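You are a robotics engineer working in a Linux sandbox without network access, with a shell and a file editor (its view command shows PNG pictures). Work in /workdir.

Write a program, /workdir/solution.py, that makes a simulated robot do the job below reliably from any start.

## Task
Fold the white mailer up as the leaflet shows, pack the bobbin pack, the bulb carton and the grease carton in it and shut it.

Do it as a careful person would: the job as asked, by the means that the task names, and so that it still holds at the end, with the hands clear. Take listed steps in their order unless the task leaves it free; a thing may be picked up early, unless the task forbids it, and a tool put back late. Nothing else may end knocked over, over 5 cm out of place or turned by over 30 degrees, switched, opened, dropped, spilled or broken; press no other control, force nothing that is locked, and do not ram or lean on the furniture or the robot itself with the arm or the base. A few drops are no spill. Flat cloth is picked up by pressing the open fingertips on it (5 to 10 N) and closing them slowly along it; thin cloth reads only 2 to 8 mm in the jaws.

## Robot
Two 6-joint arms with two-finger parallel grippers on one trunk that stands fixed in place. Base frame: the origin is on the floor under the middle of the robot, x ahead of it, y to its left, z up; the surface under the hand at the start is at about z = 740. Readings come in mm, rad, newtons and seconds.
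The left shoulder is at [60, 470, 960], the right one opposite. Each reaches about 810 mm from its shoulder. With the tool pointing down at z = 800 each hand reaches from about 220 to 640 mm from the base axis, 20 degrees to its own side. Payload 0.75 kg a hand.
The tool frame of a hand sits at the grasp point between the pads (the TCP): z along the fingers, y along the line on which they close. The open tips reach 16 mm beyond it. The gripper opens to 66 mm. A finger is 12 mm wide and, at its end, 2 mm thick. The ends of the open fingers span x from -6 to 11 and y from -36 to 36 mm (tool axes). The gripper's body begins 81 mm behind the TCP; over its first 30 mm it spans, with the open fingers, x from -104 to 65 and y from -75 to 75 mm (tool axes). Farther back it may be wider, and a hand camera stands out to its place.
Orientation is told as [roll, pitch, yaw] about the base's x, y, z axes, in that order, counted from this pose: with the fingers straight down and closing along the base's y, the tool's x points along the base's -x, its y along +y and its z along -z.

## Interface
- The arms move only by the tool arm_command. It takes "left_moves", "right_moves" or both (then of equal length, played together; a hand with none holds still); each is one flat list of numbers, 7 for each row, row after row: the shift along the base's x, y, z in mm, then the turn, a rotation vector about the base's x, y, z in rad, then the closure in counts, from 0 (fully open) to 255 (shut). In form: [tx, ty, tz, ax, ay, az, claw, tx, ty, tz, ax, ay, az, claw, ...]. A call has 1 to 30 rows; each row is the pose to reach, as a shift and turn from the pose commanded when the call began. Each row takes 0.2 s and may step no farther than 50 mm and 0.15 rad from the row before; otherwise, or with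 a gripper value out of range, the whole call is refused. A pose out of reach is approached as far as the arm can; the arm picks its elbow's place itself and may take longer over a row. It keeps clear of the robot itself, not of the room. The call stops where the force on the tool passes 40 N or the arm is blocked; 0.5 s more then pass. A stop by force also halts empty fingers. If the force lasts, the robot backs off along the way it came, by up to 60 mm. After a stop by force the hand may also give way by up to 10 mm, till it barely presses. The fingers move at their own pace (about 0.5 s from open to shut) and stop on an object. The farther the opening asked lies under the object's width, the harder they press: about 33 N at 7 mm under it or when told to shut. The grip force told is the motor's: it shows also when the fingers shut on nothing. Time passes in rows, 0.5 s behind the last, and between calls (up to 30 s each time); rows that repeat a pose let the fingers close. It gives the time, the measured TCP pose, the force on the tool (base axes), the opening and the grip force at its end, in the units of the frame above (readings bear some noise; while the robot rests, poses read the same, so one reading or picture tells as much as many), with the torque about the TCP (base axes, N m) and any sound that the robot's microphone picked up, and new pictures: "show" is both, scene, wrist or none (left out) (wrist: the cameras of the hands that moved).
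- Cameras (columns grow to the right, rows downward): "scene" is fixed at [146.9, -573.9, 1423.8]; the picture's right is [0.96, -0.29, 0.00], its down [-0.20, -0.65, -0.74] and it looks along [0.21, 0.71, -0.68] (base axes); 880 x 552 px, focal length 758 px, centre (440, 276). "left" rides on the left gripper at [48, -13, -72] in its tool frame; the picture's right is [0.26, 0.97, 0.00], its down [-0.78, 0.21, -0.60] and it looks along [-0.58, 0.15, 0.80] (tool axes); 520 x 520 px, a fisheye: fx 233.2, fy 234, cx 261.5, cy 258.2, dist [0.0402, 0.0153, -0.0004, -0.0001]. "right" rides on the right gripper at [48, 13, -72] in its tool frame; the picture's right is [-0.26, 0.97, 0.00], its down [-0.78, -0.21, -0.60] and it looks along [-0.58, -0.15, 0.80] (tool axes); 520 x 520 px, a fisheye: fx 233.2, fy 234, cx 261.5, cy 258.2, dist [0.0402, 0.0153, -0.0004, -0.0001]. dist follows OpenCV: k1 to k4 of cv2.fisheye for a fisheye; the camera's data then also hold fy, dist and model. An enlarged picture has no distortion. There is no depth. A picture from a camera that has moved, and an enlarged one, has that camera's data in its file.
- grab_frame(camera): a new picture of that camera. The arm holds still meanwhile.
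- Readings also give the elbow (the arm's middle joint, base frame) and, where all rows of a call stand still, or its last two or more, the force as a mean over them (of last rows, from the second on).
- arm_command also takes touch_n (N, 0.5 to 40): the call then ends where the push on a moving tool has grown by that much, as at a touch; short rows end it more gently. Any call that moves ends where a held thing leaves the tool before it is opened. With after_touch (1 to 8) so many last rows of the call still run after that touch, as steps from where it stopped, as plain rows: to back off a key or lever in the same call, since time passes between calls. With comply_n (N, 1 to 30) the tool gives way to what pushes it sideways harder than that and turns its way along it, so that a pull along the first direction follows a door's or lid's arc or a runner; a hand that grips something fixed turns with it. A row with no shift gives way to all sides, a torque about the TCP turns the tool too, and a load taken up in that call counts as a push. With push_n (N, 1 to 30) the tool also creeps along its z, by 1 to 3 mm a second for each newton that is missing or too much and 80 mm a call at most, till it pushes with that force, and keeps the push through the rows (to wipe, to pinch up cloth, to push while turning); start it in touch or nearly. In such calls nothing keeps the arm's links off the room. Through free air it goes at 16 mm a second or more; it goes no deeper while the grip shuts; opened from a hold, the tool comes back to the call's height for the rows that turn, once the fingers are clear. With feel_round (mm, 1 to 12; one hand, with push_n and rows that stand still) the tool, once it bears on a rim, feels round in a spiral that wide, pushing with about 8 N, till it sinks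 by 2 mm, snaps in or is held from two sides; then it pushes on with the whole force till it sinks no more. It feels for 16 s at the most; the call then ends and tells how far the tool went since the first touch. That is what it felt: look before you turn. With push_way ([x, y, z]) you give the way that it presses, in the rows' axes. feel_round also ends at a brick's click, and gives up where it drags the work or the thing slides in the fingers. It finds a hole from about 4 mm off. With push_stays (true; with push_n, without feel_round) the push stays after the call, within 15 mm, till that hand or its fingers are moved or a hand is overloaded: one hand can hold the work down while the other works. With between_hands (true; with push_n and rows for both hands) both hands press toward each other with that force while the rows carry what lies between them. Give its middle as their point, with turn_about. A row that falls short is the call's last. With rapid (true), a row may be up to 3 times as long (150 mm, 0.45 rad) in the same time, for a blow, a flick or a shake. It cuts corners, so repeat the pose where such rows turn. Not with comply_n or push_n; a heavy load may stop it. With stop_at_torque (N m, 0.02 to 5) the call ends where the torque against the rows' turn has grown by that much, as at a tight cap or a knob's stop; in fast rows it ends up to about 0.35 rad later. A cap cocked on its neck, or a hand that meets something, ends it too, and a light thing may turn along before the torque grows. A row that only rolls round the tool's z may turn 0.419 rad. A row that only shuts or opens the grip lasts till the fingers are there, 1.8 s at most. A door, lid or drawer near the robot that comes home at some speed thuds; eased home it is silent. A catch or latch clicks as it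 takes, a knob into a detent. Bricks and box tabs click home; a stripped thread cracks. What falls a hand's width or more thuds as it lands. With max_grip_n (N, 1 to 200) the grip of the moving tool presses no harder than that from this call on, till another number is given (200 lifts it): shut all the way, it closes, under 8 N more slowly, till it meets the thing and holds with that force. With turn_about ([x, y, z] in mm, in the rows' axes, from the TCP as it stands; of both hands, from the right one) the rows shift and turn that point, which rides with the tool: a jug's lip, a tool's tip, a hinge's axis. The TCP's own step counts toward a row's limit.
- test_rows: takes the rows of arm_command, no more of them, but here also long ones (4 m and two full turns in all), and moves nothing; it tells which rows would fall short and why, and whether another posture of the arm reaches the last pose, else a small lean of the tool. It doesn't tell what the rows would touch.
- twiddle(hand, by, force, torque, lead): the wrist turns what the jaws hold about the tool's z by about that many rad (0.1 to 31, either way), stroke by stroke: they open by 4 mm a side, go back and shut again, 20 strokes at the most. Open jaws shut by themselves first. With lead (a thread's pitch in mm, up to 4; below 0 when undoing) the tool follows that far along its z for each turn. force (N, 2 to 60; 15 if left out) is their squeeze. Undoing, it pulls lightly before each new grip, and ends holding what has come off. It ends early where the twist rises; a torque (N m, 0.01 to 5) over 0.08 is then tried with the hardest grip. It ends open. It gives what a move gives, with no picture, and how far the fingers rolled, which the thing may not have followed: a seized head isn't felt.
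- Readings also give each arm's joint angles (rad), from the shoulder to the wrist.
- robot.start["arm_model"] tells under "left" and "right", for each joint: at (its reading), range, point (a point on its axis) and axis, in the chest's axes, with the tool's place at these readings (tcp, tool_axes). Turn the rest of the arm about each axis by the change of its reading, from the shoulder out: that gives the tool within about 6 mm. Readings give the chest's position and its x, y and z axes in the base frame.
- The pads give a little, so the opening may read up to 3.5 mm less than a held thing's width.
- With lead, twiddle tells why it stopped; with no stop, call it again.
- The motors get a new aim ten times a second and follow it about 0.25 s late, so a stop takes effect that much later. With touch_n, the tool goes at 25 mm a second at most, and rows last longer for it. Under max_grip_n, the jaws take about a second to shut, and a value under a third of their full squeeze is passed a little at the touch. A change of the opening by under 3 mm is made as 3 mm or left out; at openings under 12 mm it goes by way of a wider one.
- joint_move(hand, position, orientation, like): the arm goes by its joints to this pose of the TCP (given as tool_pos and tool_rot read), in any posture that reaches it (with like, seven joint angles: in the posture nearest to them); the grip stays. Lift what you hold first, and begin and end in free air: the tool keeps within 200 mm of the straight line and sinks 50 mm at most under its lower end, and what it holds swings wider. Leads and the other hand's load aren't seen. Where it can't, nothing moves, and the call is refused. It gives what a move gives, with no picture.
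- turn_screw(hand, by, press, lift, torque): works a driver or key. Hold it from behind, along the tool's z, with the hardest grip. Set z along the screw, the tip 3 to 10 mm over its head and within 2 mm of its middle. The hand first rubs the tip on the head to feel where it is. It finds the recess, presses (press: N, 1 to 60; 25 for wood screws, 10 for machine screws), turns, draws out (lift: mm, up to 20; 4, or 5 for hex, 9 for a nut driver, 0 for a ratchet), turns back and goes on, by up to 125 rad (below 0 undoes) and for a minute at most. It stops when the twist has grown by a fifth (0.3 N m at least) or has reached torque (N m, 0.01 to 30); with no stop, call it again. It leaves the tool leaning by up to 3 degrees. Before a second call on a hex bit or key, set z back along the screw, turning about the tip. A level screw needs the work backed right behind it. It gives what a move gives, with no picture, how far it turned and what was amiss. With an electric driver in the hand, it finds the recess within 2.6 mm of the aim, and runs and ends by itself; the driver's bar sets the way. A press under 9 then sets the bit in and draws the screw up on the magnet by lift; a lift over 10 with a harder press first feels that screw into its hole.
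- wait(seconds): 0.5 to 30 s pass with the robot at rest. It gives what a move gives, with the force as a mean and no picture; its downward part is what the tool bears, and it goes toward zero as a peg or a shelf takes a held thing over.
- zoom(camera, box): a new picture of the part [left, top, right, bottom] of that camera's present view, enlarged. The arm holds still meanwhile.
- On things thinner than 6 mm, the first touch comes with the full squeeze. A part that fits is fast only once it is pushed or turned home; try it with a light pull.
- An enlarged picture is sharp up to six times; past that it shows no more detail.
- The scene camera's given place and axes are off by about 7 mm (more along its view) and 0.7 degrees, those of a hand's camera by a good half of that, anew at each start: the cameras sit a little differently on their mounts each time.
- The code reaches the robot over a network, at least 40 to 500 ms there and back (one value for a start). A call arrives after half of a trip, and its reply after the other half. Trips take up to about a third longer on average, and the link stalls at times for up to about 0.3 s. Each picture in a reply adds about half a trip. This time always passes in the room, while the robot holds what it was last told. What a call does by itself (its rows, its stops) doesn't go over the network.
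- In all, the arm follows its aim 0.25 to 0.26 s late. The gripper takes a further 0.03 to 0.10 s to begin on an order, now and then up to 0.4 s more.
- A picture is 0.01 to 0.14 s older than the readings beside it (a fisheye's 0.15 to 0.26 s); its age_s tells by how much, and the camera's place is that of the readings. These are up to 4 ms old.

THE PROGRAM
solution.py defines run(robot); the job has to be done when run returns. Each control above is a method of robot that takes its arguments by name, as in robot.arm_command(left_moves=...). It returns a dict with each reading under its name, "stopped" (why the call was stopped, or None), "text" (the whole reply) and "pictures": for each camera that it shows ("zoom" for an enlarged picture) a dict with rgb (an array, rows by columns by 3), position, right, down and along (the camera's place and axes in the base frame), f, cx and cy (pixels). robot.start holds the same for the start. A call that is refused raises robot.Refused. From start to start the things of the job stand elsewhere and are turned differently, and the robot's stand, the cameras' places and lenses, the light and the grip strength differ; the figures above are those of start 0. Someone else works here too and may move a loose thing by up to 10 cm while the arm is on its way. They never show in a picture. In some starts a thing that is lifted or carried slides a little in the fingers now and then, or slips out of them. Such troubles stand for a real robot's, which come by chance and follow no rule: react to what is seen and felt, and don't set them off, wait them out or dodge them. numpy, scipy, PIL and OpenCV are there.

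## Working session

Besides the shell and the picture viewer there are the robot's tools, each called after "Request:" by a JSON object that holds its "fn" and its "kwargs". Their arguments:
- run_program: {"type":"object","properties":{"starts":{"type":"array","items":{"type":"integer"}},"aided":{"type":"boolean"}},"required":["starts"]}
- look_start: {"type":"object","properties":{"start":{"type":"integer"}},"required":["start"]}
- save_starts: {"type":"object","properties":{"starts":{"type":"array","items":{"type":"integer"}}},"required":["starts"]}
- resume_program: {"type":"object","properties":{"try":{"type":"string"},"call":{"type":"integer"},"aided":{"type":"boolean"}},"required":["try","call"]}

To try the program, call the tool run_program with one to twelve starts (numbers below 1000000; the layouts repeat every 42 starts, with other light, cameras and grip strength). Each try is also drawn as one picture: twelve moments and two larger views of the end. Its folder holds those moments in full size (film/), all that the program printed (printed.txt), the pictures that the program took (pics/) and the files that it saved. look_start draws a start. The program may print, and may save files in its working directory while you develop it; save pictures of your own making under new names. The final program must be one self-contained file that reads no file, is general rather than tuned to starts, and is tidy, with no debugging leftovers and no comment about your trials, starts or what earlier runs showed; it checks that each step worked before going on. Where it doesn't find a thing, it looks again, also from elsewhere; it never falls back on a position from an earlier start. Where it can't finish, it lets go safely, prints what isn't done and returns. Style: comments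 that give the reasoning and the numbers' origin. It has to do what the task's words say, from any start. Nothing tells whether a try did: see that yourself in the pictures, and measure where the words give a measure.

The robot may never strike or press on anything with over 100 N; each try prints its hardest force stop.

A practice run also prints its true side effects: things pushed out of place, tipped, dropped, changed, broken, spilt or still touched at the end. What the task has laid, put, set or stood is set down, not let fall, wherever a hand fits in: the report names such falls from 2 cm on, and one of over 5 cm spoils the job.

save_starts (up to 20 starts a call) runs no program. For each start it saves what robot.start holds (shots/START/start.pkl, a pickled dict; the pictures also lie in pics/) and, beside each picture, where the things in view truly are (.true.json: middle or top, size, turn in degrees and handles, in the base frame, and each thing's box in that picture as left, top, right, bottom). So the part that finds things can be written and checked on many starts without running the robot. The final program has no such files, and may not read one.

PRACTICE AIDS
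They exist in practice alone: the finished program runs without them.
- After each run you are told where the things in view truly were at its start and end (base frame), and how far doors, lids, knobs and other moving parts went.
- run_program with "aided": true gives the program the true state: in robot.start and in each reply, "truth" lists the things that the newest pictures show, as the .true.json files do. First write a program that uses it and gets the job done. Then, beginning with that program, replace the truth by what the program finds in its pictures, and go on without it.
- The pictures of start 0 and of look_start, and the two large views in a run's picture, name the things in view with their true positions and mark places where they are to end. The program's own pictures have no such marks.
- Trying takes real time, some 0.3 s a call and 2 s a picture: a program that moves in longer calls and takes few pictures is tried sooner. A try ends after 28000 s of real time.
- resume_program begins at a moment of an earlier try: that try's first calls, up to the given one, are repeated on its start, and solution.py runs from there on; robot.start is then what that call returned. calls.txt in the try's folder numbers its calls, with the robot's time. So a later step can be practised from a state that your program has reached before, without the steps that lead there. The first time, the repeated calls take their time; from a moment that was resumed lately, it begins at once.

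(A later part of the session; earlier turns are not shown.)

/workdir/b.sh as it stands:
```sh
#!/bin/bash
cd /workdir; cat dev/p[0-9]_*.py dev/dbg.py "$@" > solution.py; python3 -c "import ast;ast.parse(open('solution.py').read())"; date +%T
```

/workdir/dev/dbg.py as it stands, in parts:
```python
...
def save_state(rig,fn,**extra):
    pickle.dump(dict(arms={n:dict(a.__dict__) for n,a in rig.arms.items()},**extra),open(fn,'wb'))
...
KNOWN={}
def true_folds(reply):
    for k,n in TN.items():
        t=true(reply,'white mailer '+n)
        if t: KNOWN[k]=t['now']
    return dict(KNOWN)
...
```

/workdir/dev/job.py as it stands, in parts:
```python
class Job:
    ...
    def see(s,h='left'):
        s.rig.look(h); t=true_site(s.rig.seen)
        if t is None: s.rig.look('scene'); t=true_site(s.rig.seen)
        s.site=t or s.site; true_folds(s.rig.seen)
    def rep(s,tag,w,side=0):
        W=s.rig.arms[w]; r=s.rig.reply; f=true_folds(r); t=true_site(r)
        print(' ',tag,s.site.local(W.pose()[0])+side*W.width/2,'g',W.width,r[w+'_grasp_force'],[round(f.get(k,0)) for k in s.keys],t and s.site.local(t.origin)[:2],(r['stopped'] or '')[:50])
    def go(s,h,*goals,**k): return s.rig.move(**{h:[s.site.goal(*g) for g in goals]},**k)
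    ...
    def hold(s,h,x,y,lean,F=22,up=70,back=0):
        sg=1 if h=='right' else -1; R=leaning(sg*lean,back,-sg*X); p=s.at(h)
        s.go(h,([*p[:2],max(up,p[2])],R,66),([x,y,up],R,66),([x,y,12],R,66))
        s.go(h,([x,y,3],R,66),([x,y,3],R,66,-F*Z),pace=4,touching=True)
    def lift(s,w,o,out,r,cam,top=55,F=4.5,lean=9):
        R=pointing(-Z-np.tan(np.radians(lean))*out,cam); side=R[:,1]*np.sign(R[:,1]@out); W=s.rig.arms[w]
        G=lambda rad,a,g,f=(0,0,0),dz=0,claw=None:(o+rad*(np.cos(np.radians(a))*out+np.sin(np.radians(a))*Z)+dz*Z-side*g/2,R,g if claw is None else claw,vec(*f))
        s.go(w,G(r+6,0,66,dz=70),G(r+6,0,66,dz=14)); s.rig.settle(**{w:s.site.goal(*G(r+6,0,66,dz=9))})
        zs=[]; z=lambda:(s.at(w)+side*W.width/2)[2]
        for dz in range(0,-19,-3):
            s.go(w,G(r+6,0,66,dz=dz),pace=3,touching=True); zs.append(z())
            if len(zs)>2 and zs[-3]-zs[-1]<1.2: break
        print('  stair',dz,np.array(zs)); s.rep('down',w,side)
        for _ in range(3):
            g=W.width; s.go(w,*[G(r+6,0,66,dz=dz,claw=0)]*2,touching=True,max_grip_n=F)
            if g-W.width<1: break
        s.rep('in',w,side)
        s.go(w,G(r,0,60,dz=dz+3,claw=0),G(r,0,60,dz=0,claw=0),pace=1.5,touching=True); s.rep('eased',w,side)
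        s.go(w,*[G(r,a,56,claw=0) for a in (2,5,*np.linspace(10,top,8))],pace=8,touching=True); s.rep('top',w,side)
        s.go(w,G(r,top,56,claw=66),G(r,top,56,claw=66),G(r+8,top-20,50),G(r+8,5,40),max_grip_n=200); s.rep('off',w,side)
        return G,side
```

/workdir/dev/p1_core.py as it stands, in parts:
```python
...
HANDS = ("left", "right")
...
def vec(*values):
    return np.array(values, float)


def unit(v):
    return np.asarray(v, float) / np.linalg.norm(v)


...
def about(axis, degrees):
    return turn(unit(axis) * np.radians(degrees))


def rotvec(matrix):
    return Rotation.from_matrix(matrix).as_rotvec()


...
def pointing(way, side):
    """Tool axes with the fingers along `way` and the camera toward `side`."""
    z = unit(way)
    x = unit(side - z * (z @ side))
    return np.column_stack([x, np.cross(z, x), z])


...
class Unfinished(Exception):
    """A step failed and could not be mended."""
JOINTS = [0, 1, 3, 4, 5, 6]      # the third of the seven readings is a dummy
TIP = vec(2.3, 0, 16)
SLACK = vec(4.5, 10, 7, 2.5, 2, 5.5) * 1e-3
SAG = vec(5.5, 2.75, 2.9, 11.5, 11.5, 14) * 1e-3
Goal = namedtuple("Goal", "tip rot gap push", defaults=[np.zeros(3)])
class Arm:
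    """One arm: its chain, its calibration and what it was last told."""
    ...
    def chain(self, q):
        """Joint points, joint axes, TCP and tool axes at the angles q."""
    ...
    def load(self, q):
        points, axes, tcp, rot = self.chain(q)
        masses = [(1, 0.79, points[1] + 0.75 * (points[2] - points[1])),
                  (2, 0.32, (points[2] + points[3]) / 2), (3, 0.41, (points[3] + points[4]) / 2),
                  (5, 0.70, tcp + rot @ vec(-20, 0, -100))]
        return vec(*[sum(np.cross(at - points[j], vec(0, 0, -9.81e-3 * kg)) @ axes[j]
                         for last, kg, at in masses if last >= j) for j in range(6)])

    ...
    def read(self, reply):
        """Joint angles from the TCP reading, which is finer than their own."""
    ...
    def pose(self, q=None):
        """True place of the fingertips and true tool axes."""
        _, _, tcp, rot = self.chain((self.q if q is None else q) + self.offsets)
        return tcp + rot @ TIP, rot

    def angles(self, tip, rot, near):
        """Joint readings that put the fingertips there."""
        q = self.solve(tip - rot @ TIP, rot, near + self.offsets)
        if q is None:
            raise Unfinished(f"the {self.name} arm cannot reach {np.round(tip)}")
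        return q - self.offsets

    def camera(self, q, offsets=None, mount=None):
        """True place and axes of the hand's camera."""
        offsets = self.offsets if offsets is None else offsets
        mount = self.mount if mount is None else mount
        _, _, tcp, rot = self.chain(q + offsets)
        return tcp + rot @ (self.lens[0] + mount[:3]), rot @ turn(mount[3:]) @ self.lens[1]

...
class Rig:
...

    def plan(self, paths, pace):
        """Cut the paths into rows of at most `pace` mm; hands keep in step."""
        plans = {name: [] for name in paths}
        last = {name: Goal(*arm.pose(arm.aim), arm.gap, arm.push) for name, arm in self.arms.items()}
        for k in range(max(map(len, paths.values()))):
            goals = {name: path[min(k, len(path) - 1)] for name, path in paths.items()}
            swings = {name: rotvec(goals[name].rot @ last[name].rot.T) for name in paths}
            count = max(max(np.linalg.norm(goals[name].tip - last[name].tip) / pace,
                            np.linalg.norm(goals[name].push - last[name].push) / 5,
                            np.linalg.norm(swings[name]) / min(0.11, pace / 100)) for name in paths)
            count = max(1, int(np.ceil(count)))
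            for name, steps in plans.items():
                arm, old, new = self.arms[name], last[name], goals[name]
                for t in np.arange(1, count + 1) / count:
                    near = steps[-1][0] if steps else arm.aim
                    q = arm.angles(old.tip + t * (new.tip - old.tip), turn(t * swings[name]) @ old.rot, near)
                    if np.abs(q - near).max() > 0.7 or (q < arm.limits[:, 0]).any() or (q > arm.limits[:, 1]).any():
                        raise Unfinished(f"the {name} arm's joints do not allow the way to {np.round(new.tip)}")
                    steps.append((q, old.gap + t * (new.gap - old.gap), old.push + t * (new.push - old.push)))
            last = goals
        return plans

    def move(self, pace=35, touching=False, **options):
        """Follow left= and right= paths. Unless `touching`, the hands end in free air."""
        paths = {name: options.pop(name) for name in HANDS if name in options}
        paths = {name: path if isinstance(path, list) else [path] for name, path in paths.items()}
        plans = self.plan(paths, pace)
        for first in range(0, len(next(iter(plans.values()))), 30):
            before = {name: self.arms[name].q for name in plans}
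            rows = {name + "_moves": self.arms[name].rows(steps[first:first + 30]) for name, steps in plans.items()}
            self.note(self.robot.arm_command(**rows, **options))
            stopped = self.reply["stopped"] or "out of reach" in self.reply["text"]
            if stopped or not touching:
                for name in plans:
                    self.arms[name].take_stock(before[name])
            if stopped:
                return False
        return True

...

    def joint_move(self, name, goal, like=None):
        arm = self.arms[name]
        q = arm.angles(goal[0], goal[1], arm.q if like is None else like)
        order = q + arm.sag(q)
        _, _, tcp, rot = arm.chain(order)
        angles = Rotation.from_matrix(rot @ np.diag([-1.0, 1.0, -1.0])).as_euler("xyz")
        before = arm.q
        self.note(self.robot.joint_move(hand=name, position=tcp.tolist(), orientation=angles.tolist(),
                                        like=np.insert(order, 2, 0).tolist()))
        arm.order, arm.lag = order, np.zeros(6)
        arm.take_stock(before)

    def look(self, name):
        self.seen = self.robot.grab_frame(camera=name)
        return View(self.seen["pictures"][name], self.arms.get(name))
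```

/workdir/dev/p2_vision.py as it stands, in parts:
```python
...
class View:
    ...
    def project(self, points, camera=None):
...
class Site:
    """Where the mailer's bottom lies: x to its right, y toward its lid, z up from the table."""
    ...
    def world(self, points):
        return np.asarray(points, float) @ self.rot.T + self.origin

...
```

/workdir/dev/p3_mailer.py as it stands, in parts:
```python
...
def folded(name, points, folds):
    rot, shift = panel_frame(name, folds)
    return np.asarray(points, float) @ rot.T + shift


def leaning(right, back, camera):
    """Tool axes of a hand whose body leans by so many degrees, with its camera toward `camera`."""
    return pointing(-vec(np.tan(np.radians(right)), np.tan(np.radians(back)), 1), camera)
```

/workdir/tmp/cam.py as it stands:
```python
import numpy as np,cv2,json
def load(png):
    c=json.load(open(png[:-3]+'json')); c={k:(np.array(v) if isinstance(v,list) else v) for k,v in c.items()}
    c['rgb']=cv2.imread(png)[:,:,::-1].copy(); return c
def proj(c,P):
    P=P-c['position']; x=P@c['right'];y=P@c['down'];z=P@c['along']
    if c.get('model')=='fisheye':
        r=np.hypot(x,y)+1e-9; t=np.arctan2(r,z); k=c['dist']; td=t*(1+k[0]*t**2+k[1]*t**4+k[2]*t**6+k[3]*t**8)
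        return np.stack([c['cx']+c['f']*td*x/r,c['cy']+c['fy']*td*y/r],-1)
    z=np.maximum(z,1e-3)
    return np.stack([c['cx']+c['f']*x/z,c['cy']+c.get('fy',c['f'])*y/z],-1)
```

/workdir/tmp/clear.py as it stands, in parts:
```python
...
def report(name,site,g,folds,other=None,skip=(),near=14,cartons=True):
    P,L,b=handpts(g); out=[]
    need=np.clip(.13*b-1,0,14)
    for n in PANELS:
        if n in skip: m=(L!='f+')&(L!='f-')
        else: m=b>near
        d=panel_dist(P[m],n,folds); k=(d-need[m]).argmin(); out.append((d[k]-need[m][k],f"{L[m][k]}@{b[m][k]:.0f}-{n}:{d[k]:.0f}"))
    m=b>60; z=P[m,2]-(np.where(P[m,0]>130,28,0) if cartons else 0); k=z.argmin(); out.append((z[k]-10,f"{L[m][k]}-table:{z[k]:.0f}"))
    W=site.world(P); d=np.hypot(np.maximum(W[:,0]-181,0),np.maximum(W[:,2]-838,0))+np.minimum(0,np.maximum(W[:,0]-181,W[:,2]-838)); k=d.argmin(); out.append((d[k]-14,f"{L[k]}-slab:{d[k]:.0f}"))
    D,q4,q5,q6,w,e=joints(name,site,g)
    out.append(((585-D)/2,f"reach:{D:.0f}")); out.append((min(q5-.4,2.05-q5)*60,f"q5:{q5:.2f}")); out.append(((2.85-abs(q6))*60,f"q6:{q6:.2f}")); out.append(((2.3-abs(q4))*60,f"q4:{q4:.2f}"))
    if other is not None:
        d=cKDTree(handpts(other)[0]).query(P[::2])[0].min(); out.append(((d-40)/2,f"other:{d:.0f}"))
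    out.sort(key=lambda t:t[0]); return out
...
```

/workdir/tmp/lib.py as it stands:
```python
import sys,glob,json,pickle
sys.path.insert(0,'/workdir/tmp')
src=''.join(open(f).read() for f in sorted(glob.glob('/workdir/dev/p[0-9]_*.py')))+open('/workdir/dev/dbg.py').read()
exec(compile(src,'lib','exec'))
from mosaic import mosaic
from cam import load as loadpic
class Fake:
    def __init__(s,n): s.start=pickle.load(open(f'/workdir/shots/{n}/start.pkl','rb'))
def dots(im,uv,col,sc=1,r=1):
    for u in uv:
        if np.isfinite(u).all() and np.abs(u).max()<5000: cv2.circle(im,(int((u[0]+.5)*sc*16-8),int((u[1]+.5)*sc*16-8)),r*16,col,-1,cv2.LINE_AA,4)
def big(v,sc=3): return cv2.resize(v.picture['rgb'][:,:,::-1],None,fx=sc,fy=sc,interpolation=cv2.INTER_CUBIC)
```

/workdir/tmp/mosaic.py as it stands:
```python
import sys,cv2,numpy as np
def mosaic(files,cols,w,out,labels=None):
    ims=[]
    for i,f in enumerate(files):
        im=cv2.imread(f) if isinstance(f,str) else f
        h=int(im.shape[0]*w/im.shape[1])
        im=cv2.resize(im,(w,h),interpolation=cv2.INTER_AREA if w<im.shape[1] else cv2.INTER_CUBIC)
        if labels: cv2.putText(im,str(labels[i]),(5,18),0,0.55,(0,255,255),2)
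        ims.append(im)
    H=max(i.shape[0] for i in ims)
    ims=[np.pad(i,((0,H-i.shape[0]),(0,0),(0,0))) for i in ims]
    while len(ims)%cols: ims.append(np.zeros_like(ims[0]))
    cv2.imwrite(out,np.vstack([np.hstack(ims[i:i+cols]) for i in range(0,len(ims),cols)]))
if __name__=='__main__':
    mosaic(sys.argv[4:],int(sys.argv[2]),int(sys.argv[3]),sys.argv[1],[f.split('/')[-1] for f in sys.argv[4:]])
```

```bash
cd /workdir && python3 - <<'E'
s=open('dev/p1_core.py').read()
a=s.index("    def angles(self, tip, rot, near):"); b=s.index("    def camera(self, q, offsets")
s=s[:a]+'''    def reach(self, target, lever, q):
        """Turn the first three joints of q till the point `lever` of the tool is on the target."""
        q = q.copy()
        for _ in range(40):
            points, axes, tcp, rot = self.chain(q + self.offsets)
            at = tcp + rot @ lever
            if np.abs(target - at).max() < 0.01:
                return q
            step = np.linalg.lstsq(np.cross(axes[:3], at - points[:3]).T, target - at, rcond=None)[0]
            q[:3] += step * min(1, 0.3 / np.abs(step).max())
        raise Unfinished(f"the {self.name} arm cannot reach {np.round(target)}")

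    def angles(self, tip, rot):
        """Joint readings that put the fingertips there, with the elbow up and the wrist unwound."""
        q = self.reach(tip + rot @ (WRIST - TIP), WRIST, self.rest)
        q[3:] = -self.offsets[3:]
        _, axes, _, straight = self.chain(q + self.offsets)
        sense = np.sign(axes[3] @ straight[:, 2])
        q[3:] += Rotation.from_matrix(straight.T @ rot).as_euler("ZYZ") * vec(sense, 1, sense)
        q = self.reach(tip, TIP, q)
        if (q < self.limits[:, 0]).any() or (q > self.limits[:, 1]).any():
            raise Unfinished(f"the {self.name} arm's joints do not allow the pose at {np.round(tip)}")
        return q

'''+s[b:]
s=s.replace("TIP = vec(2.3, 0, 16)\n","TIP = vec(2.3, 0, 16)\nWRIST = vec(0, 0, -199.75)\n")
a=s.index("    def plan(self, paths, pace):"); b=s.index("    def move(self")
s=s[:a]+'''    def plan(self, paths, pace):
        """Cut the paths into rows of at most `pace` mm; hands keep in step.

        The tips go straight while the wrist's joints turn evenly, which never winds a joint up.
        """
        plans = {name: [] for name in paths}
        last = {name: (arm.aim, Goal(*arm.pose(arm.aim), arm.gap, arm.push)) for name, arm in self.arms.items()}
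        for k in range(max(map(len, paths.values()))):
            goals = {name: path[min(k, len(path) - 1)] for name, path in paths.items()}
            ends = {name: (self.arms[name].angles(goal.tip, goal.rot), goal) for name, goal in goals.items()}
            count = 1
            for name, (q, goal) in ends.items():
                old_q, old = last[name]
                count = max(count, np.linalg.norm(goal.tip - old.tip) / pace, np.linalg.norm(goal.push - old.push) / 5,
                            np.linalg.norm(q - old_q) / 0.08)
            count = int(np.ceil(count))
            for name, steps in plans.items():
                (old_q, old), (q, new) = last[name], ends[name]
                for t in np.arange(1, count + 1) / count:
                    between = self.arms[name].reach(old.tip + t * (new.tip - old.tip), TIP, old_q + t * (q - old_q))
                    steps.append((between, old.gap + t * (new.gap - old.gap), old.push + t * (new.push - old.push)))
            last = ends
        return plans

'''+s[b:]
a=s.index("    def joint_move(self"); b=s.index("    def look(self")
s=s[:a]+s[b:]
open('dev/p1_core.py','w').write(s)
s=open('dev/dbg.py').read()
s+='''
class Counted:
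    def __init__(s,robot,n): s.r,s.n=robot,n
    def __getattr__(s,k):
        f=getattr(s.r,k)
        if k in('start','Refused'): return f
        def g(**kw):
            s.n+=1; return f(**kw)
        return g
def stages(robot,fn,*steps,first=30):
    n=pickle.load(open(fn,'rb')).get('n',first); robot=Counted(robot,n); J=Job(robot,fn); KNOWN.update(J.d.get('known',{}))
    try:
        for f in steps:
            f(J); J.see(); save_state(J.rig,f.__name__+'.pkl',site=J.site.values,n=robot.n,known=dict(KNOWN))
            print('==',f.__name__,'call',robot.n,J.site.values[:2],round(np.degrees(J.site.values[2])),{(k if isinstance(k,str) else k[0]+'LR'[k[1]>0]):round(v) for k,v in KNOWN.items() if abs(v)>1.5})
    except Unfinished as e: print('UNFINISHED',e)
'''
open('dev/dbg.py','w').write(s)
E
cat > dev/e13.py <<'E'
def rad(t): return vec(0,np.cos(np.radians(t)),np.sin(np.radians(t)))
def wing(J):
    J.keys=[('wing',-1),'back','lid']; J.see()
    J.go('right',([120,50,100],leaning(20,0,-X),66)); J.go('left',([-150,60,100],leaning(0,0,-Y),60))
    J.hold('right',50,120,32); J.see()
    G,side=J.lift('left',vec(-72.3,165,0),-X,43.4,-Y,top=50)
    J.go('left',*[G(42,a,40,dz=-d) for a,d in ((25,13),(35,13),(45,13),(60,14),(75,17),(90,22))],pace=6,touching=True); J.rep('90',"left",side)
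    J.see(); R=leaning(0,0,-Y); p=vec(-72.3,168,18)
    J.go('left',(p,R,20),(p,R,0),(p,R,0),pace=6,touching=True); J.rep('pinch','left')
def backA(J):
    J.keys=[('wing',-1),'back','lid']
    p0=J.at('right'); J.go('right',(p0+12*Z,leaning(32,0,-X),66),pace=6); J.hold('right',162,0,25,up=25)
    def A(th,gap=0):
        el=np.interp(th,(0,45,80,100,112),(90,115,128,136,140)); return folded('lid',(-72.3,168,18),{'back':th}),pointing(-rad(el),rad(el+90)),gap
    for t0,t1 in ((0,40),(40,80),(80,112)):
        J.go('left',*[A(t) for t in np.linspace(t0,t1,6)],pace=12,touching=True,max_grip_n=10); J.rep(t1,'left')
    J.robot.wait(seconds=10)
    p,R,_=A(112); J.go('left',(p,R,30),(p,R,30),(p-40*R[:,2],R,30),max_grip_n=200); J.rep('free','left')
    J.go('left',([-200,20,150],leaning(-20,0,-Y),0))
def backB(J):
    J.keys=[('wing',-1),'back','lid',('back ear',-1)]
    def B(th,off=0):
        lam=np.interp(th,(60,90,130,172),(35,30,25,20)); el=np.interp(th,(60,90,130,172),(33,45,65,80))
        b=-np.sin(np.radians(lam))*X+np.cos(np.radians(lam))*rad(el)
        return vec(-60,54,1.5)+43*rad(th)+4*rad(th-90)+off*b,pointing(-b,X)@about(Z,250),0
    J.go('left',([-200,160,110],B(50)[1],0),B(45,70),B(45))
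    for t0,t1 in ((50,90),(90,130),(130,176)):
        J.go('left',*[B(t) for t in np.linspace(t0,t1,6)],pace=8,touching=True); J.rep(t1,'left')
    J.rig.look('scene')
    J.go('left',*[B(t) for t in np.linspace(170,70,10)],B(70,70),pace=15); J.rep('free','left')
def run(robot): stages(robot,'/workdir/dev/st39.pkl',wing,backA,backB)
E
./b.sh dev/job.py dev/e13.py; cd tmp; cat > s4.py <<'E'
from lib import *
import time
st=Fake(39).start
for n in HANDS:
    a=Arm(n,st); a.offsets=np.array([.02,-.03,.01,.05,-.04,.06]); R=leaning(20,-10,unit(vec(1,-1,0))); p=vec(330,50,760); t=time.time(); q=a.angles(p,R); P,Q=a.pose(q); print(time.time()-t,q,P-p,np.degrees(rotvec(Q@R.T)))
E
python3 s4.py
```

```text
00:10:03Traceback (most recent call last):
  File "/workdir/tmp/s4.py", line 5, in <module>
    a=Arm(n,st); a.offsets=np.array([.02,-.03,.01,.05,-.04,.06]); R=leaning(20,-10,unit(vec(1,-1,0))); p=vec(330,50,760); t=time.time(); q=a.angles(p,R); P,Q=a.pose(q); print(time.time()-t,q,P-p,np.degrees(rotvec(Q@R.T)))
                                                                                                                                           ~~~~~~~~^^^^^
  File "lib", line 171, in angles
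lib.Unfinished: the left arm's joints do not allow the pose at [330.  50. 760.]
```

Request:
{"fn": "resume_program", "kwargs": {"try": "011_start39", "call": 30, "aided": true}}

```text
start 39: the program ran to its end; ended at 162 s after 44 calls; force stops 0; side effects: parcel right inner is still touched; picture: runs/029_start39/film.png
truly, at the start (base frame, mm): white mailer middle [320.0, 115.0, 741.0], turned -90.0 degrees; bobbin pack middle [511.0, -94.0, 748.0], turned -104.0 degrees; white mailer inside top [324.0, 115.0, 743.0], turned -90.0 degrees; bulb carton middle [423.0, -125.0, 753.0], turned 169.0 degrees; grease carton middle [324.0, -195.0, 750.0], turned -52.0 degrees; white mailer left back ear middle [399.0, 219.0, 741.0], turned to 0.0 degrees (shut 90.0, open 0.0); white mailer back wall middle [400.0, 115.0, 741.0], turned to -0.0 degrees (shut 90.0, open 0.0); white mailer left outer wall middle [319.0, 225.0, 741.0], turned to -0.0 degrees (shut 90.0, open 0.0); white mailer left lid wing middle [480.0, 207.0, 741.0], turned to 0.0 degrees (shut 90.0, open 0.0); white mailer left wall top middle [319.0, 255.0, 741.0], turned to 0.0 degrees (shut 90.0, open 0.0); white mailer lid middle [479.0, 115.0, 741.0], turned to -0.0 degrees (shut 90.0, open 0.0); white mailer left inner wall middle [319.0, 284.0, 741.0], turned to 0.0 degrees (shut 90.0, open 0.0); white mailer left front ear middle [240.0, 218.0, 741.0], turned to -0.0 degrees (shut 90.0, open 0.0); white mailer front wall middle [239.0, 115.0, 741.0], turned to -0.0 degrees (shut 90.0, open 0.0); white mailer right back ear middle [399.0, 12.0, 741.0], turned to 0.0 degrees (shut 90.0, open 0.0); white mailer right lid wing middle [480.0, 24.0, 741.0], turned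 to 0.0 degrees (shut 90.0, open 0.0)
truly, at the end (base frame, mm): white mailer middle [320.0, 116.0, 742.0], turned -90.0 degrees; bobbin pack middle [511.0, -94.0, 748.0], turned -104.0 degrees; white mailer inside top [324.0, 116.0, 743.0], turned -90.0 degrees; bulb carton middle [423.0, -125.0, 753.0], turned 169.0 degrees; grease carton middle [324.0, -195.0, 750.0], turned -52.0 degrees; white mailer right inner wall middle [319.0, -54.0, 741.0], turned to 0.3 degrees (shut 90.0, open 0.0); white mailer right wall top middle [319.0, -24.0, 741.0], turned to -0.2 degrees (shut 90.0, open 0.0); white mailer right outer wall middle [319.0, 6.0, 741.0], turned to -0.1 degrees (shut 90.0, open 0.0); white mailer left lid wing middle [481.0, 205.0, 742.0], turned to 2.4 degrees (shut 90.0, open 0.0); white mailer left back ear middle [400.0, 218.0, 742.0], turned to 0.0 degrees (shut 90.0, open 0.0); white mailer right back ear middle [398.0, 12.0, 742.0], turned to 0.2 degrees (shut 90.0, open 0.0); white mailer right front ear middle [240.0, 13.0, 742.0], turned to 0.0 degrees (shut 90.0, open 0.0); white mailer lid middle [479.0, 114.0, 742.0], turned to 0.0 degrees (shut 90.0, open 0.0); white mailer back wall middle [401.0, 115.0, 742.0], turned to -0.0 degrees (shut 90.0, open 0.0); white mailer left outer wall middle [321.0, 226.0, 742.0], turned to 0.0 degrees (shut 90.0, open 0.0); white mailer left wall top middle [321.0, 255.0, 742.0], turned to 0.0 degrees (shut 90.0, open 0.0)
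truly, parts that move: white mailer left back ear turns from 90 (shut) to 0 (open) degrees: 0 at the start, 0 to 0 on the way, 0 at the end; white mailer back wall turns from 90 (shut) to 0 (open) degrees: -0 at the start, -0 to -0 on the way, -0 at the end; white mailer left outer wall turns from 90 (shut) to 0 (open) degrees: -0 at the start, -0 to 0.1 on the way, 0 at the end; white mailer left lid wing turns from 90 (shut) to 0 (open) degrees: 0 at the start, 0 to 2.4 on the way, 2.4 at the end; white mailer left wall top turns from 90 (shut) to 0 (open) degrees: 0 at the start, 0 to 0 on the way, 0 at the end; white mailer lid turns from 90 (shut) to 0 (open) degrees: -0 at the start, -0 to 0.1 on the way, 0 at the end; white mailer left inner wall turns from 90 (shut) to 0 (open) degrees: 0 at the start, 0 to 0 on the way, 0 at the end; white mailer left front ear turns from 90 (shut) to 0 (open) degrees: -0 at the start, -0 to -0 on the way, 0 at the end
  stair -12 [ 3.6  1.7 -1.  -1.  -1.1]
  down [-121.4  167.9   -1.1] g 65.9 0.7 [0, 0, 0] [0. 0.] 
  in [-116.6  171.5   -1.4] g 34.6 3.5 [0, 0, 0] [-1.  0.] 
  eased [-116.5  171.3   -0.3] g 31.4 3.1 [1, 0, 0] [-1.  0.] 
  top [-72.7 164.3  37.7] g 0.0 12.8 [2, 0, 0] [-1.  0.] 
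  off [-122.9  166.6    7.1] g 40.0 0.0 [2, 0, 0] [-1.  0.] 
  90 [-73.1 162.9  20.8] g 40.0 0.0 [2, 0, 0] [-1.  0.] 
  pinch [-72.4 166.2  18.2] g 0.0 24.4 [2, 0, 0] [0. 0.] 
== wing call 55 [320. 116.] -90 {'wingL': 2}
  40 [-72.  129.1  86.4] g 0.0 25.0 [2, 0, 0] [0. 0.] 
  80 [-72.3  56.6 115.5] g 0.0 24.6 [2, 0, 0] [0. 0.] 
  112 [-73.2  -5.5  99. ] g 0.0 24.7 [2, 0, 0] [0. 0.] 
  free [-72.2 -37.  125.9] g 30.1 0.1 [2, 0, 0] [0. 0.] 
== backA call 66 [320. 116.] -90 {'wingL': 2}
  90 [-59.5  59.   45.4] g 0.0 26.0 [2, 0, 0, 0] [0. 0.] 
  130 [-60.   30.1  37.4] g 0.0 25.7 [2, 0, 0, 0] [0. 0.] 
  176 [-60.2  13.5   9.5] g 0.0 25.9 [2, 0, 0, 0] [0. 0.] 
  free [-97.5 121.2  79. ] g 0.0 25.5 [2, 0, 0, 0] [0. 0.] 
== backB call 74 [320. 116.] -90 {'wingL': 2}
```

```bash
cd /workdir && cat > dev/e14.py <<'E'
def zoomtip(J,w,p,name,half=22):
    v=J.rig.look(w); u=v.project(J.site.world(p)); z=J.robot.zoom(camera=w,box=[float(u[0]-half),float(u[1]-half),float(u[0]+half),float(u[1]+half)])
    cv2.imwrite(name,z['pictures']['zoom']['rgb'][:,:,::-1])
def fine(J):
    s=J; w='left'; o=vec(-72.3,168,0); out=-X; r=43.4; s.keys=[('wing',-1)]; F=4.5
    R=leaning(-9,0,-Y); side=R[:,1]*np.sign(R[:,1]@out); W=s.rig.arms[w]
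    def rep(t): print(t,(s.at(w)+side*W.width/2),W.width,s.rig.reply['left_grasp_force'],true_folds(s.rig.reply)[('wing',-1)],W.force)
    print(s.at(w),W.gap,W.width)
    p0,R0=W.pose(W.aim); rep(0); zoomtip(J,w,s.at(w)+side*W.width/2,'z0.png',40)
    for k in range(1,15):
        J.rig.move(left=Goal(p0+Z*k*1.3-J.site.rot@out*k*.2,R0,0),touching=True,max_grip_n=F); rep(k)
        if k in(7,9): zoomtip(J,w,s.at(w)+side*W.width/2,f'z{k}.png',40)
def pre(J):
    s=J; w='left'; o=vec(-72.3,168,0); out=-X; r=43.4; s.keys=[('wing',-1)]; F=4.5
    J.see(); J.go('right',([120,50,100],leaning(20,0,-X),66)); J.go('left',([-150,60,100],leaning(0,0,-Y),60))
    J.hold('right',50,120,32); J.see()
    R=leaning(-9,0,-Y); side=R[:,1]*np.sign(R[:,1]@out); W=s.rig.arms[w]
    G=lambda rad,a,g,f=(0,0,0),dz=0,claw=None:(o+rad*(np.cos(np.radians(a))*out+np.sin(np.radians(a))*Z)+dz*Z-side*g/2,R,g if claw is None else claw,vec(*f))
    s.go(w,G(r+6,0,66,dz=70),G(r+6,0,66,dz=14)); s.go(w,G(r+6,0,66,dz=-7),pace=3,touching=True)
    for _ in range(2): s.go(w,*[G(r+6,0,66,dz=-7,claw=0)]*2,touching=True,max_grip_n=F)
def run(robot): stages(robot,'/workdir/dev/st39.pkl',pre,fine)
E
./b.sh dev/job.py dev/e14.py
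```

```text
00:13:08
```

Request:
{"fn": "resume_program", "kwargs": {"try": "011_start39", "call": 30, "aided": true}}

```text
start 39: the program ran to its end; ended at 87 s after 32 calls; force stops 0; side effects: parcel back is still touched; parcel lid is still touched; parcel left dust is still touched; picture: runs/030_start39/film.png
truly, at the start (base frame, mm): white mailer middle [320.0, 115.0, 741.0], turned -90.0 degrees; bobbin pack middle [511.0, -94.0, 748.0], turned -104.0 degrees; white mailer inside top [324.0, 115.0, 743.0], turned -90.0 degrees; bulb carton middle [423.0, -125.0, 753.0], turned 169.0 degrees; grease carton middle [324.0, -195.0, 750.0], turned -52.0 degrees; white mailer left back ear middle [399.0, 219.0, 741.0], turned to 0.0 degrees (shut 90.0, open 0.0); white mailer back wall middle [400.0, 115.0, 741.0], turned to -0.0 degrees (shut 90.0, open 0.0); white mailer left outer wall middle [319.0, 225.0, 741.0], turned to -0.0 degrees (shut 90.0, open 0.0); white mailer left lid wing middle [480.0, 207.0, 741.0], turned to 0.0 degrees (shut 90.0, open 0.0); white mailer left wall top middle [319.0, 255.0, 741.0], turned to 0.0 degrees (shut 90.0, open 0.0); white mailer lid middle [479.0, 115.0, 741.0], turned to -0.0 degrees (shut 90.0, open 0.0); white mailer left inner wall middle [319.0, 284.0, 741.0], turned to 0.0 degrees (shut 90.0, open 0.0); white mailer left front ear middle [240.0, 218.0, 741.0], turned to -0.0 degrees (shut 90.0, open 0.0); white mailer front wall middle [239.0, 115.0, 741.0], turned to -0.0 degrees (shut 90.0, open 0.0); white mailer right back ear middle [399.0, 12.0, 741.0], turned to 0.0 degrees (shut 90.0, open 0.0); white mailer right lid wing middle [480.0, 24.0, 741.0], turned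 to 0.0 degrees (shut 90.0, open 0.0)
truly, at the end (base frame, mm): white mailer middle [322.0, 119.0, 742.0], turned -91.0 degrees; bobbin pack middle [511.0, -94.0, 748.0], turned -104.0 degrees; white mailer inside top [326.0, 119.0, 743.0], turned -91.0 degrees; bulb carton middle [423.0, -125.0, 753.0], turned 169.0 degrees; grease carton middle [324.0, -195.0, 750.0], turned -52.0 degrees; white mailer left lid wing middle [484.0, 207.0, 746.0], turned to 12.2 degrees (shut 90.0, open 0.0); white mailer right lid wing middle [481.0, 25.0, 742.0], turned to 0.2 degrees (shut 90.0, open 0.0); white mailer right back ear middle [399.0, 14.0, 742.0], turned to 0.2 degrees (shut 90.0, open 0.0); white mailer lid middle [481.0, 116.0, 741.0], turned to 0.1 degrees (shut 90.0, open 0.0); white mailer back wall middle [403.0, 118.0, 741.0], turned to -0.1 degrees (shut 90.0, open 0.0); white mailer left back ear middle [403.0, 221.0, 742.0], turned to 0.0 degrees (shut 90.0, open 0.0); white mailer tuck flap middle [557.0, 115.0, 742.0], turned to 0.1 degrees (shut 90.0, open 0.0); white mailer right outer wall middle [320.0, 9.0, 742.0], turned to 0.0 degrees (shut 90.0, open 0.0); white mailer right wall top middle [320.0, -21.0, 742.0], turned to -0.0 degrees (shut 90.0, open 0.0); white mailer right inner wall middle [319.0, -50.0, 742.0], turned to -0.0 degrees (shut 90.0, open 0.0); white mailer left outer wall middle [324.0, 229.0, 742.0], turned to -0.0 degrees (shut 90.0, open 0.0)
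truly, parts that move: white mailer left back ear turns from 90 (shut) to 0 (open) degrees: 0 at the start, 0 to 0 on the way, 0 at the end; white mailer back wall turns from 90 (shut) to 0 (open) degrees: -0 at the start, -0.1 to -0 on the way, -0.1 at the end; white mailer left outer wall turns from 90 (shut) to 0 (open) degrees: -0 at the start, -0 to -0 on the way, -0 at the end; white mailer left lid wing turns from 90 (shut) to 0 (open) degrees: 0 at the start, 0 to 12.2 on the way, 12.2 at the end; white mailer left wall top turns from 90 (shut) to 0 (open) degrees: 0 at the start, 0 to 0 on the way, -0 at the end; white mailer lid turns from 90 (shut) to 0 (open) degrees: -0 at the start, -0 to 0.1 on the way, 0.1 at the end; white mailer left inner wall turns from 90 (shut) to 0 (open) degrees: 0 at the start, 0 to 0 on the way, -0 at the end; white mailer left front ear turns from 90 (shut) to 0 (open) degrees: -0 at the start, -0 to -0 on the way, -0 at the end
== pre call 41 [320. 117.] -90 {}
[-97.  171.    1.7] 0.0 40.3
0 [-116.9  171.    -1.5] 40.3 2.3 -0.0 [-10.9   7.9  14.1]
1 [-116.1  172.8   -1.2] 36.8 2.8 0.0 [-0.4  4.8 -0.9]
2 [-115.4  174.3   -1.2] 33.6 2.6 0.2 [ 5.1  1.2 -1. ]
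3 [-115.3  174.4   -1.2] 33.6 3.1 0.2 [ 5.2  2.2 -2.9]
4 [-115.4  174.4   -1.1] 33.6 3.0 0.3 [ 2.4  3.6 -2.7]
5 [-115.6  174.2    0.1] 28.2 2.3 2.0 [ 0.3  6.4 -2.5]
6 [-115.6  174.2    0.3] 28.2 2.8 2.2 [ 3.   5.  -2.5]
7 [-115.7  174.2    0.5] 28.2 2.9 2.4 [ 3.   4.2 -4. ]
8 [-115.2  174.2    1.1] 25.6 4.2 3.3 [ 2.1  5.4 -5.5]
9 [-115.1  174.6    1.2] 25.3 3.5 3.5 [ 6.6  2.6 -6.9]
10 [-115.2  174.7    3. ] 25.0 3.5 5.7 [ 8.5  2.1 -6.3]
11 [-114.8  174.6    4. ] 25.0 3.3 6.8 [ 7.9  2.9 -6.2]
12 [-114.9  174.8    5.8] 25.0 3.3 9.4 [ 6.   3.  -6.9]
13 [-114.8  174.8    6.2] 25.0 3.5 9.9 [ 3.3  5.6 -6.7]
14 [-114.5  174.8    8. ] 25.0 2.5 12.1 [ 6.4  3.5 -6.4]
== fine call 62 [322. 119.] -91 {'wingL': 12}
```

```bash
cd /workdir && python3 tmp/mosaic.py tmp/m.png 3 400 runs/030_start39/z0.png runs/030_start39/z7.png runs/030_start39/z9.png && python3 - <<'E'
s=open('/workdir/dev/job.py').read()
a=s.index("        s.go(w,G(r,0,60,dz=dz+3"); b=s.index("        s.go(w,G(r,top,56,claw=66)")
s=s[:a]+'''        s.go(w,G(r+2,0,66,dz=dz,claw=0),G(r,10,66,claw=0),pace=1.2,touching=True); s.rep('eased',w,side)
        s.go(w,*[G(r,a,66,claw=0) for a in np.linspace(14,top,8)],pace=3,touching=True); s.rep('top',w,side)
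'''+s[b:].replace("top,56","top,66")
open('/workdir/dev/job.py','w').write(s)
E
./b.sh dev/job.py dev/e13.py
```

```text
00:14:52
```

View /workdir/tmp/m.png

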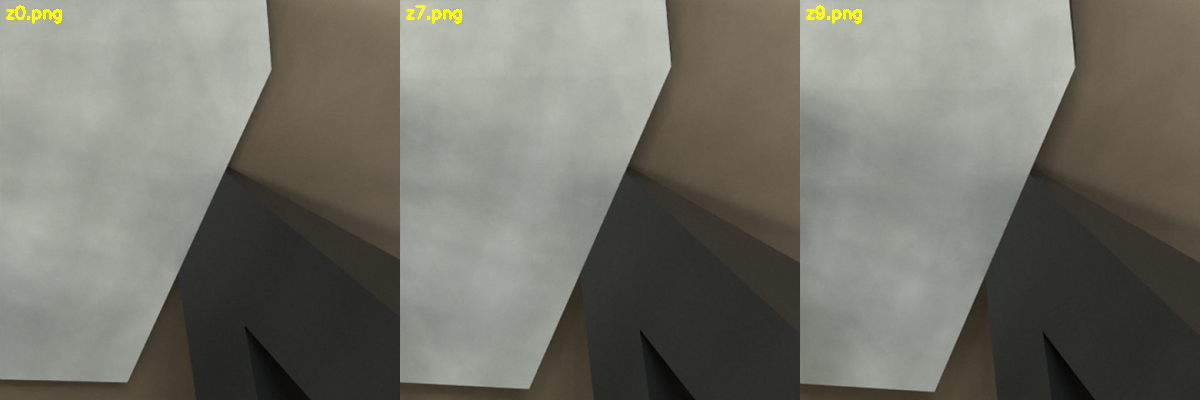

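Request:
{"fn": "resume_program", "kwargs": {"try": "011_start39", "call": 30, "aided": true}}

```text
start 39: the program ran to its end; ended at 159 s after 39 calls; force stops 0; side effects: parcel right inner is still touched; picture: runs/031_start39/film.png
truly, at the start (base frame, mm): white mailer middle [320.0, 115.0, 741.0], turned -90.0 degrees; bobbin pack middle [511.0, -94.0, 748.0], turned -104.0 degrees; white mailer inside top [324.0, 115.0, 743.0], turned -90.0 degrees; bulb carton middle [423.0, -125.0, 753.0], turned 169.0 degrees; grease carton middle [324.0, -195.0, 750.0], turned -52.0 degrees; white mailer left back ear middle [399.0, 219.0, 741.0], turned to 0.0 degrees (shut 90.0, open 0.0); white mailer back wall middle [400.0, 115.0, 741.0], turned to -0.0 degrees (shut 90.0, open 0.0); white mailer left outer wall middle [319.0, 225.0, 741.0], turned to -0.0 degrees (shut 90.0, open 0.0); white mailer left lid wing middle [480.0, 207.0, 741.0], turned to 0.0 degrees (shut 90.0, open 0.0); white mailer left wall top middle [319.0, 255.0, 741.0], turned to 0.0 degrees (shut 90.0, open 0.0); white mailer lid middle [479.0, 115.0, 741.0], turned to -0.0 degrees (shut 90.0, open 0.0); white mailer left inner wall middle [319.0, 284.0, 741.0], turned to 0.0 degrees (shut 90.0, open 0.0); white mailer left front ear middle [240.0, 218.0, 741.0], turned to -0.0 degrees (shut 90.0, open 0.0); white mailer front wall middle [239.0, 115.0, 741.0], turned to -0.0 degrees (shut 90.0, open 0.0); white mailer right back ear middle [399.0, 12.0, 741.0], turned to 0.0 degrees (shut 90.0, open 0.0); white mailer right lid wing middle [480.0, 24.0, 741.0], turned to 0.0 degrees (shut 90.0, open 0.0)
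truly, at the end (base frame, mm): white mailer middle [256.0, 119.0, 742.0], turned -72.0 degrees; bobbin pack middle [511.0, -94.0, 748.0], turned -104.0 degrees; bulb carton middle [423.0, -125.0, 753.0], turned 169.0 degrees; grease carton middle [324.0, -195.0, 750.0], turned -52.0 degrees; white mailer right inner wall middle [309.0, -42.0, 741.0], turned to 0.6 degrees (shut 90.0, open 0.0); white mailer right wall top middle [300.0, -14.0, 741.0], turned to -0.6 degrees (shut 90.0, open 0.0); white mailer right outer wall middle [290.0, 14.0, 742.0], turned to -0.0 degrees (shut 90.0, open 0.0); white mailer left lid wing middle [319.0, 228.0, 839.0], turned to 51.7 degrees (shut 90.0, open 0.0); white mailer lid middle [358.0, 153.0, 832.0], turned to 13.2 degrees (shut 90.0, open 0.0); white mailer right back ear middle [354.0, 42.0, 762.0], turned to 0.4 degrees (shut 90.0, open 0.0); white mailer tuck flap middle [387.0, 162.0, 900.0], turned to 0.0 degrees (shut 90.0, open 0.0); white mailer right front ear middle [213.0, -4.0, 742.0], turned to 1.4 degrees (shut 90.0, open 0.0); white mailer left back ear middle [289.0, 239.0, 762.0], turned to 0.1 degrees (shut 90.0, open 0.0); white mailer back wall middle [323.0, 141.0, 763.0], turned to 52.6 degrees (shut 90.0, open 0.0); white mailer right lid wing middle [387.0, 66.0, 833.0], turned to 0.2 degrees (shut 90.0, open 0.0); white mailer left outer wall middle [222.0, 223.0, 742.0], turned to 0.1 degrees (shut 90.0, open 0.0)
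truly, parts that move: white mailer left back ear turns from 90 (shut) to 0 (open) degrees: 0 at the start, 0 to 0.1 on the way, 0.1 at the end; white mailer back wall turns from 90 (shut) to 0 (open) degrees: -0 at the start, -0 to 107 on the way, 52.6 at the end; white mailer left outer wall turns from 90 (shut) to 0 (open) degrees: -0 at the start, -0.1 to 0.2 on the way, 0.1 at the end; white mailer left lid wing turns from 90 (shut) to 0 (open) degrees: 0 at the start, 0 to 89.6 on the way, 51.7 at the end; white mailer left wall top turns from 90 (shut) to 0 (open) degrees: 0 at the start, 0 to 0 on the way, -0 at the end; white mailer lid turns from 90 (shut) to 0 (open) degrees: -0 at the start, -0 to 27.9 on the way, 13.2 at the end; white mailer left inner wall turns from 90 (shut) to 0 (open) degrees: 0 at the start, 0 to 0 on the way, -0 at the end; white mailer left front ear turns from 90 (shut) to 0 (open) degrees: -0 at the start, -0.4 to -0 on the way, -0.4 at the end
  stair -6 [-0.7 -1.3 -1.3]
  down [-123.2  165.8   -1.3] g 65.9 1.5 [0, 0, 0] [0. 0.] 
  in [-115.6  170.5   -1.5] g 27.2 2.7 [0, 0, 0] [-1.  1.] 
  eased [-115.2  170.9    3.2] g 25.0 3.4 [6, 0, 0] [-1.  1.] 
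  top [-93.1 170.9  37.5] g 21.8 1.9 [62, 0, 0] [-1.  1.] 
  off [-123.9  164.8    3.7] g 40.0 0.1 [30, 0, 0] [-1.  1.] 
  90 [-81.1 167.7  18.7] g 40.3 0.7 [72, 0, 0] [-1.  1.] 
  pinch [-73.8 167.7  18.1] g 1.9 33.0 [90, 0, 0] [0. 0.] 
== wing call 50 [321. 116.] -91 {'wingL': 90}
  40 [-77.  135.5  87. ] g 2.2 11.6 [78, 12, 10] [ -0.7 -15. ] 
  80 [-80.9  67.5 120.6] g 2.6 12.0 [79, 44, 12] [ -3.5 -31.1] 
  112 [-84.8   4.6 101.6] g 2.6 10.3 [86, 69, 26] [ -4.4 -32.1] 
  free [-72.7 -35.2 125.1] g 30.4 0.0 [52, 32, 26] [ -4.4 -32.1] 
== backA call 61 [290. 121.] -82 {'back': 32, 'lid': 26, 'wingL': 52}
  90 [-59.7  61.1  43.8] g 0.0 25.3 [52, 74, 12, 0] [-1.  -6.9] 
  130 [-58.8  32.7  36. ] g 0.0 25.9 [52, 91, 13, 0] [ -1.9 -20.9] 
  176 [-57.4  17.3   8.3] g 0.0 25.6 [52, 107, 18, 0] [ -2.5 -32. ] 
  free [-95.1 113.5  72.4] g 0.0 26.3 [52, 53, 13, 0] [ -2.8 -33.9] 
== backB call 69 [256. 119.] -72 {'back': 53, 'lid': 13, 'wingL': 52}
```

```bash
cd /workdir && ls runs/031_start39/film | head -20; python3 tmp/mosaic.py tmp/m.png 3 440 $(ls runs/031_start39/film/*.png | sed -n '5,10p'); sed -n '50,62p' runs/031_start39/calls.txt | cut -c1-150
```

```text
00_46s.png
01_53s.png
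02_65s.png
03_73s.png
04_82s.png
05_97s.png
06_104s.png
07_122s.png
08_132s.png
09_141s.png
10_153s.png
11_159s.png
50 89.8 s grab_frame
51 91.5 s arm_command
52 97.0 s arm_command
53 99.8 s arm_command
54 103.7 s arm_command
55 107.6 s arm_command
56 111.6 s arm_command
57 122.2 s wait
58 124.5 s arm_command
59 131.8 s arm_command
60 134.2 s arm_command
61 134.3 s grab_frame
62 141.1 s arm_command
```

View /workdir/tmp/m.png

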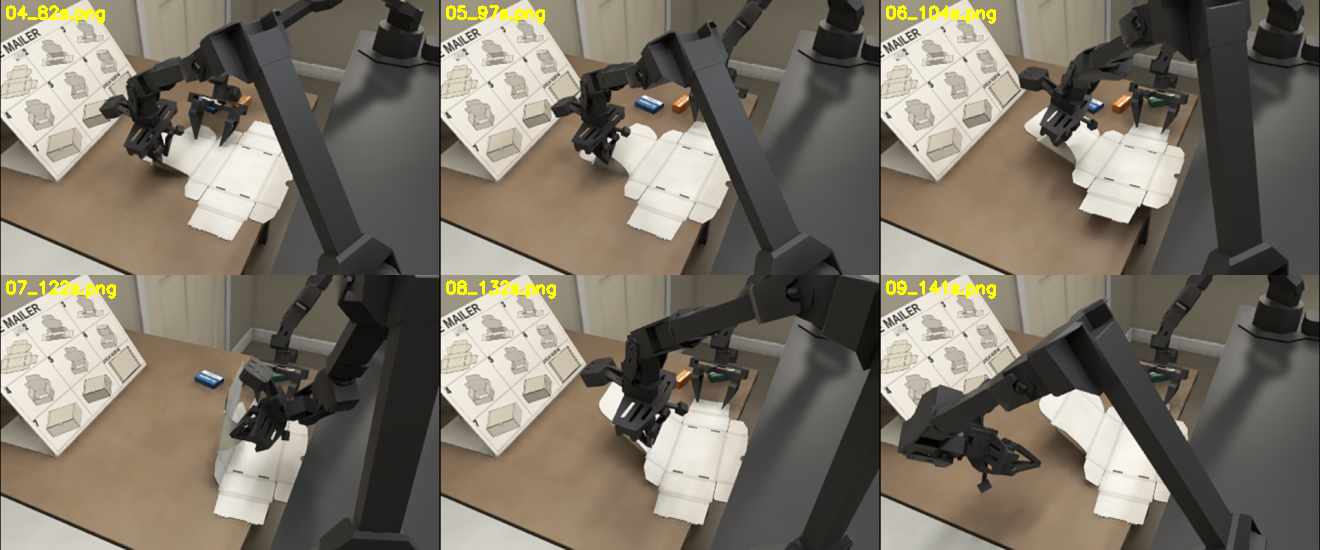

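```bash
cd /workdir/tmp && cat > s5.py <<'E'
from clear import *
for xc in (300,340,380):
  site=Site(xc,100,-np.pi/2)
  for th in (110,120,130):
    f={'back':th,('wing',-1):44}; best=[]
    for x,y in ((40,-32),(70,-32)):
      for r in (15,30,45,55):
        for b in (0,-15,-30,-45):
            for psi in range(0,360,30):
                R=leaning(r,b,about(Z,psi)@X)
                o=report('right',site,(vec(x,y,3),R,0),f,skip=['base','front'],near=25)
                best.append((round(o[0][0]),x,'r',r,'b',b,'psi',psi,o[0][1],o[1][1]))
    best.sort(key=lambda t:-t[0]); print(xc,th)
    for x in (40,70): print('   ',*[b for b in best if b[1]==x][0])
E
time python3 s5.py | tr -d "'"
```

```text
300 110
    -14 40 r 15 b 0 psi 0 motor@144-lid:0 d405@160-flap:0
    -14 70 r 15 b 0 psi 0 d405@160-flap:0 rail@120-(wing, 1):0
300 120
    -14 40 r 15 b 0 psi 0 rail@120-lid:0 d405@120-flap:0
    -13 70 r 30 b 0 psi 330 brk@122-(wing, 1):1 d405@110-lid:0
300 130
    -14 40 r 15 b 0 psi 0 rail@120-lid:0 rail@120-flap:0
    -11 70 r 30 b 0 psi 60 rail@100-lid:1 f-@90-(wing, 1):0
340 110
    -8 40 r 15 b -30 psi 240 d405@110-(wing, 1):5 eye-slab:12
    -2 70 r 15 b -30 psi 240 rail-table:8 eye-slab:12
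340 120
    -14 40 r 15 b 0 psi 0 rail@120-lid:0 d405@120-flap:0
    -8 70 r 15 b -30 psi 270 d405@110-lid:5 d405@110-(wing, 1):7
340 130
    -13 40 r 30 b -30 psi 300 rail@110-(wing, 1):0 brk@122-flap:1
    -11 70 r 30 b 0 psi 60 rail@100-lid:1 f-@90-(wing, 1):0
380 110
    6 40 r 15 b -30 psi 0 rail@90-(wing, 1):16 rail@90-lid:17
    6 70 r 15 b -30 psi 0 rail@90-(wing, 1):16 rail@90-lid:18
380 120
    -3 40 r 15 b -45 psi 0 rail-table:7 motor-slab:17
    -3 70 r 15 b -45 psi 0 rail-table:7 motor-slab:17
380 130
    -13 40 r 15 b -45 psi 180 rail@120-flap:1 rail@90-(wing, 1):1
    -9 70 r 15 b -45 psi 270 rail-table:1 d405@110-flap:10
real	0m26.599s
user	0m26.446s
sys	0m0.180s
```

```bash
cd /workdir/tmp && sed -i 's/P\[m,0\]>130,28/P[m,0]>205,28/' clear.py && cat > s5.py <<'E'
from clear import *
for xc in (290,340):
  site=Site(xc,100,-np.pi/2)
  for x,y in ((55,-30),(70,-30)):
    best=[]
    for r in (35,42,48,54):
        for b in (15,0,-15,-30):
            for psi in range(0,360,20):
                R=leaning(r,b,about(Z,psi)@X)
                o=min(report('right',site,(vec(x,y,3),R,0),{'back':th},skip=['base','front',('outer',1),('top',1),('inner',1),('front ear',1)],near=25)[0] for th in (105,118,130))
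                best.append((round(o[0]),x,'r',r,'b',b,'psi',psi,o[1]))
    best.sort(key=lambda t:-t[0]); print(xc)
    for b in best[:4]: print('   ',*b)
E
time python3 s5.py | tr -d "'"
```

```text
290
    -13 55 r 48 b 0 psi 280 d405@110-(wing, 1):0
    -13 55 r 48 b 0 psi 300 d405@110-(wing, 1):0
    -13 55 r 48 b 0 psi 320 d405@110-(wing, 1):0
    -13 55 r 54 b 0 psi 0 d405@110-(wing, 1):0
290
    -12 70 r 42 b 0 psi 280 rail@100-(wing, 1):0
    -12 70 r 54 b 15 psi 20 eye-table:-2
    -13 70 r 42 b 15 psi 20 rail@120-(wing, 1):1
    -13 70 r 42 b 15 psi 300 rail@120-(wing, 1):1
340
    -11 55 r 35 b -30 psi 300 q5:0.21
    -11 55 r 48 b -15 psi 280 rail@90-(wing, 1):0
    -12 55 r 35 b -30 psi 200 rail@100-(wing, 1):0
    -12 55 r 48 b -15 psi 20 rail@120-(wing, 1):2
340
    -10 70 r 48 b -15 psi 340 rail@90-(wing, 1):1
    -10 70 r 54 b 0 psi 0 eye@88-(inner, 1):0
    -11 70 r 35 b -30 psi 220 rail@100-(wing, 1):1
    -11 70 r 35 b -30 psi 300 q5:0.22
real	0m23.317s
user	0m23.155s
sys	0m0.187s
```

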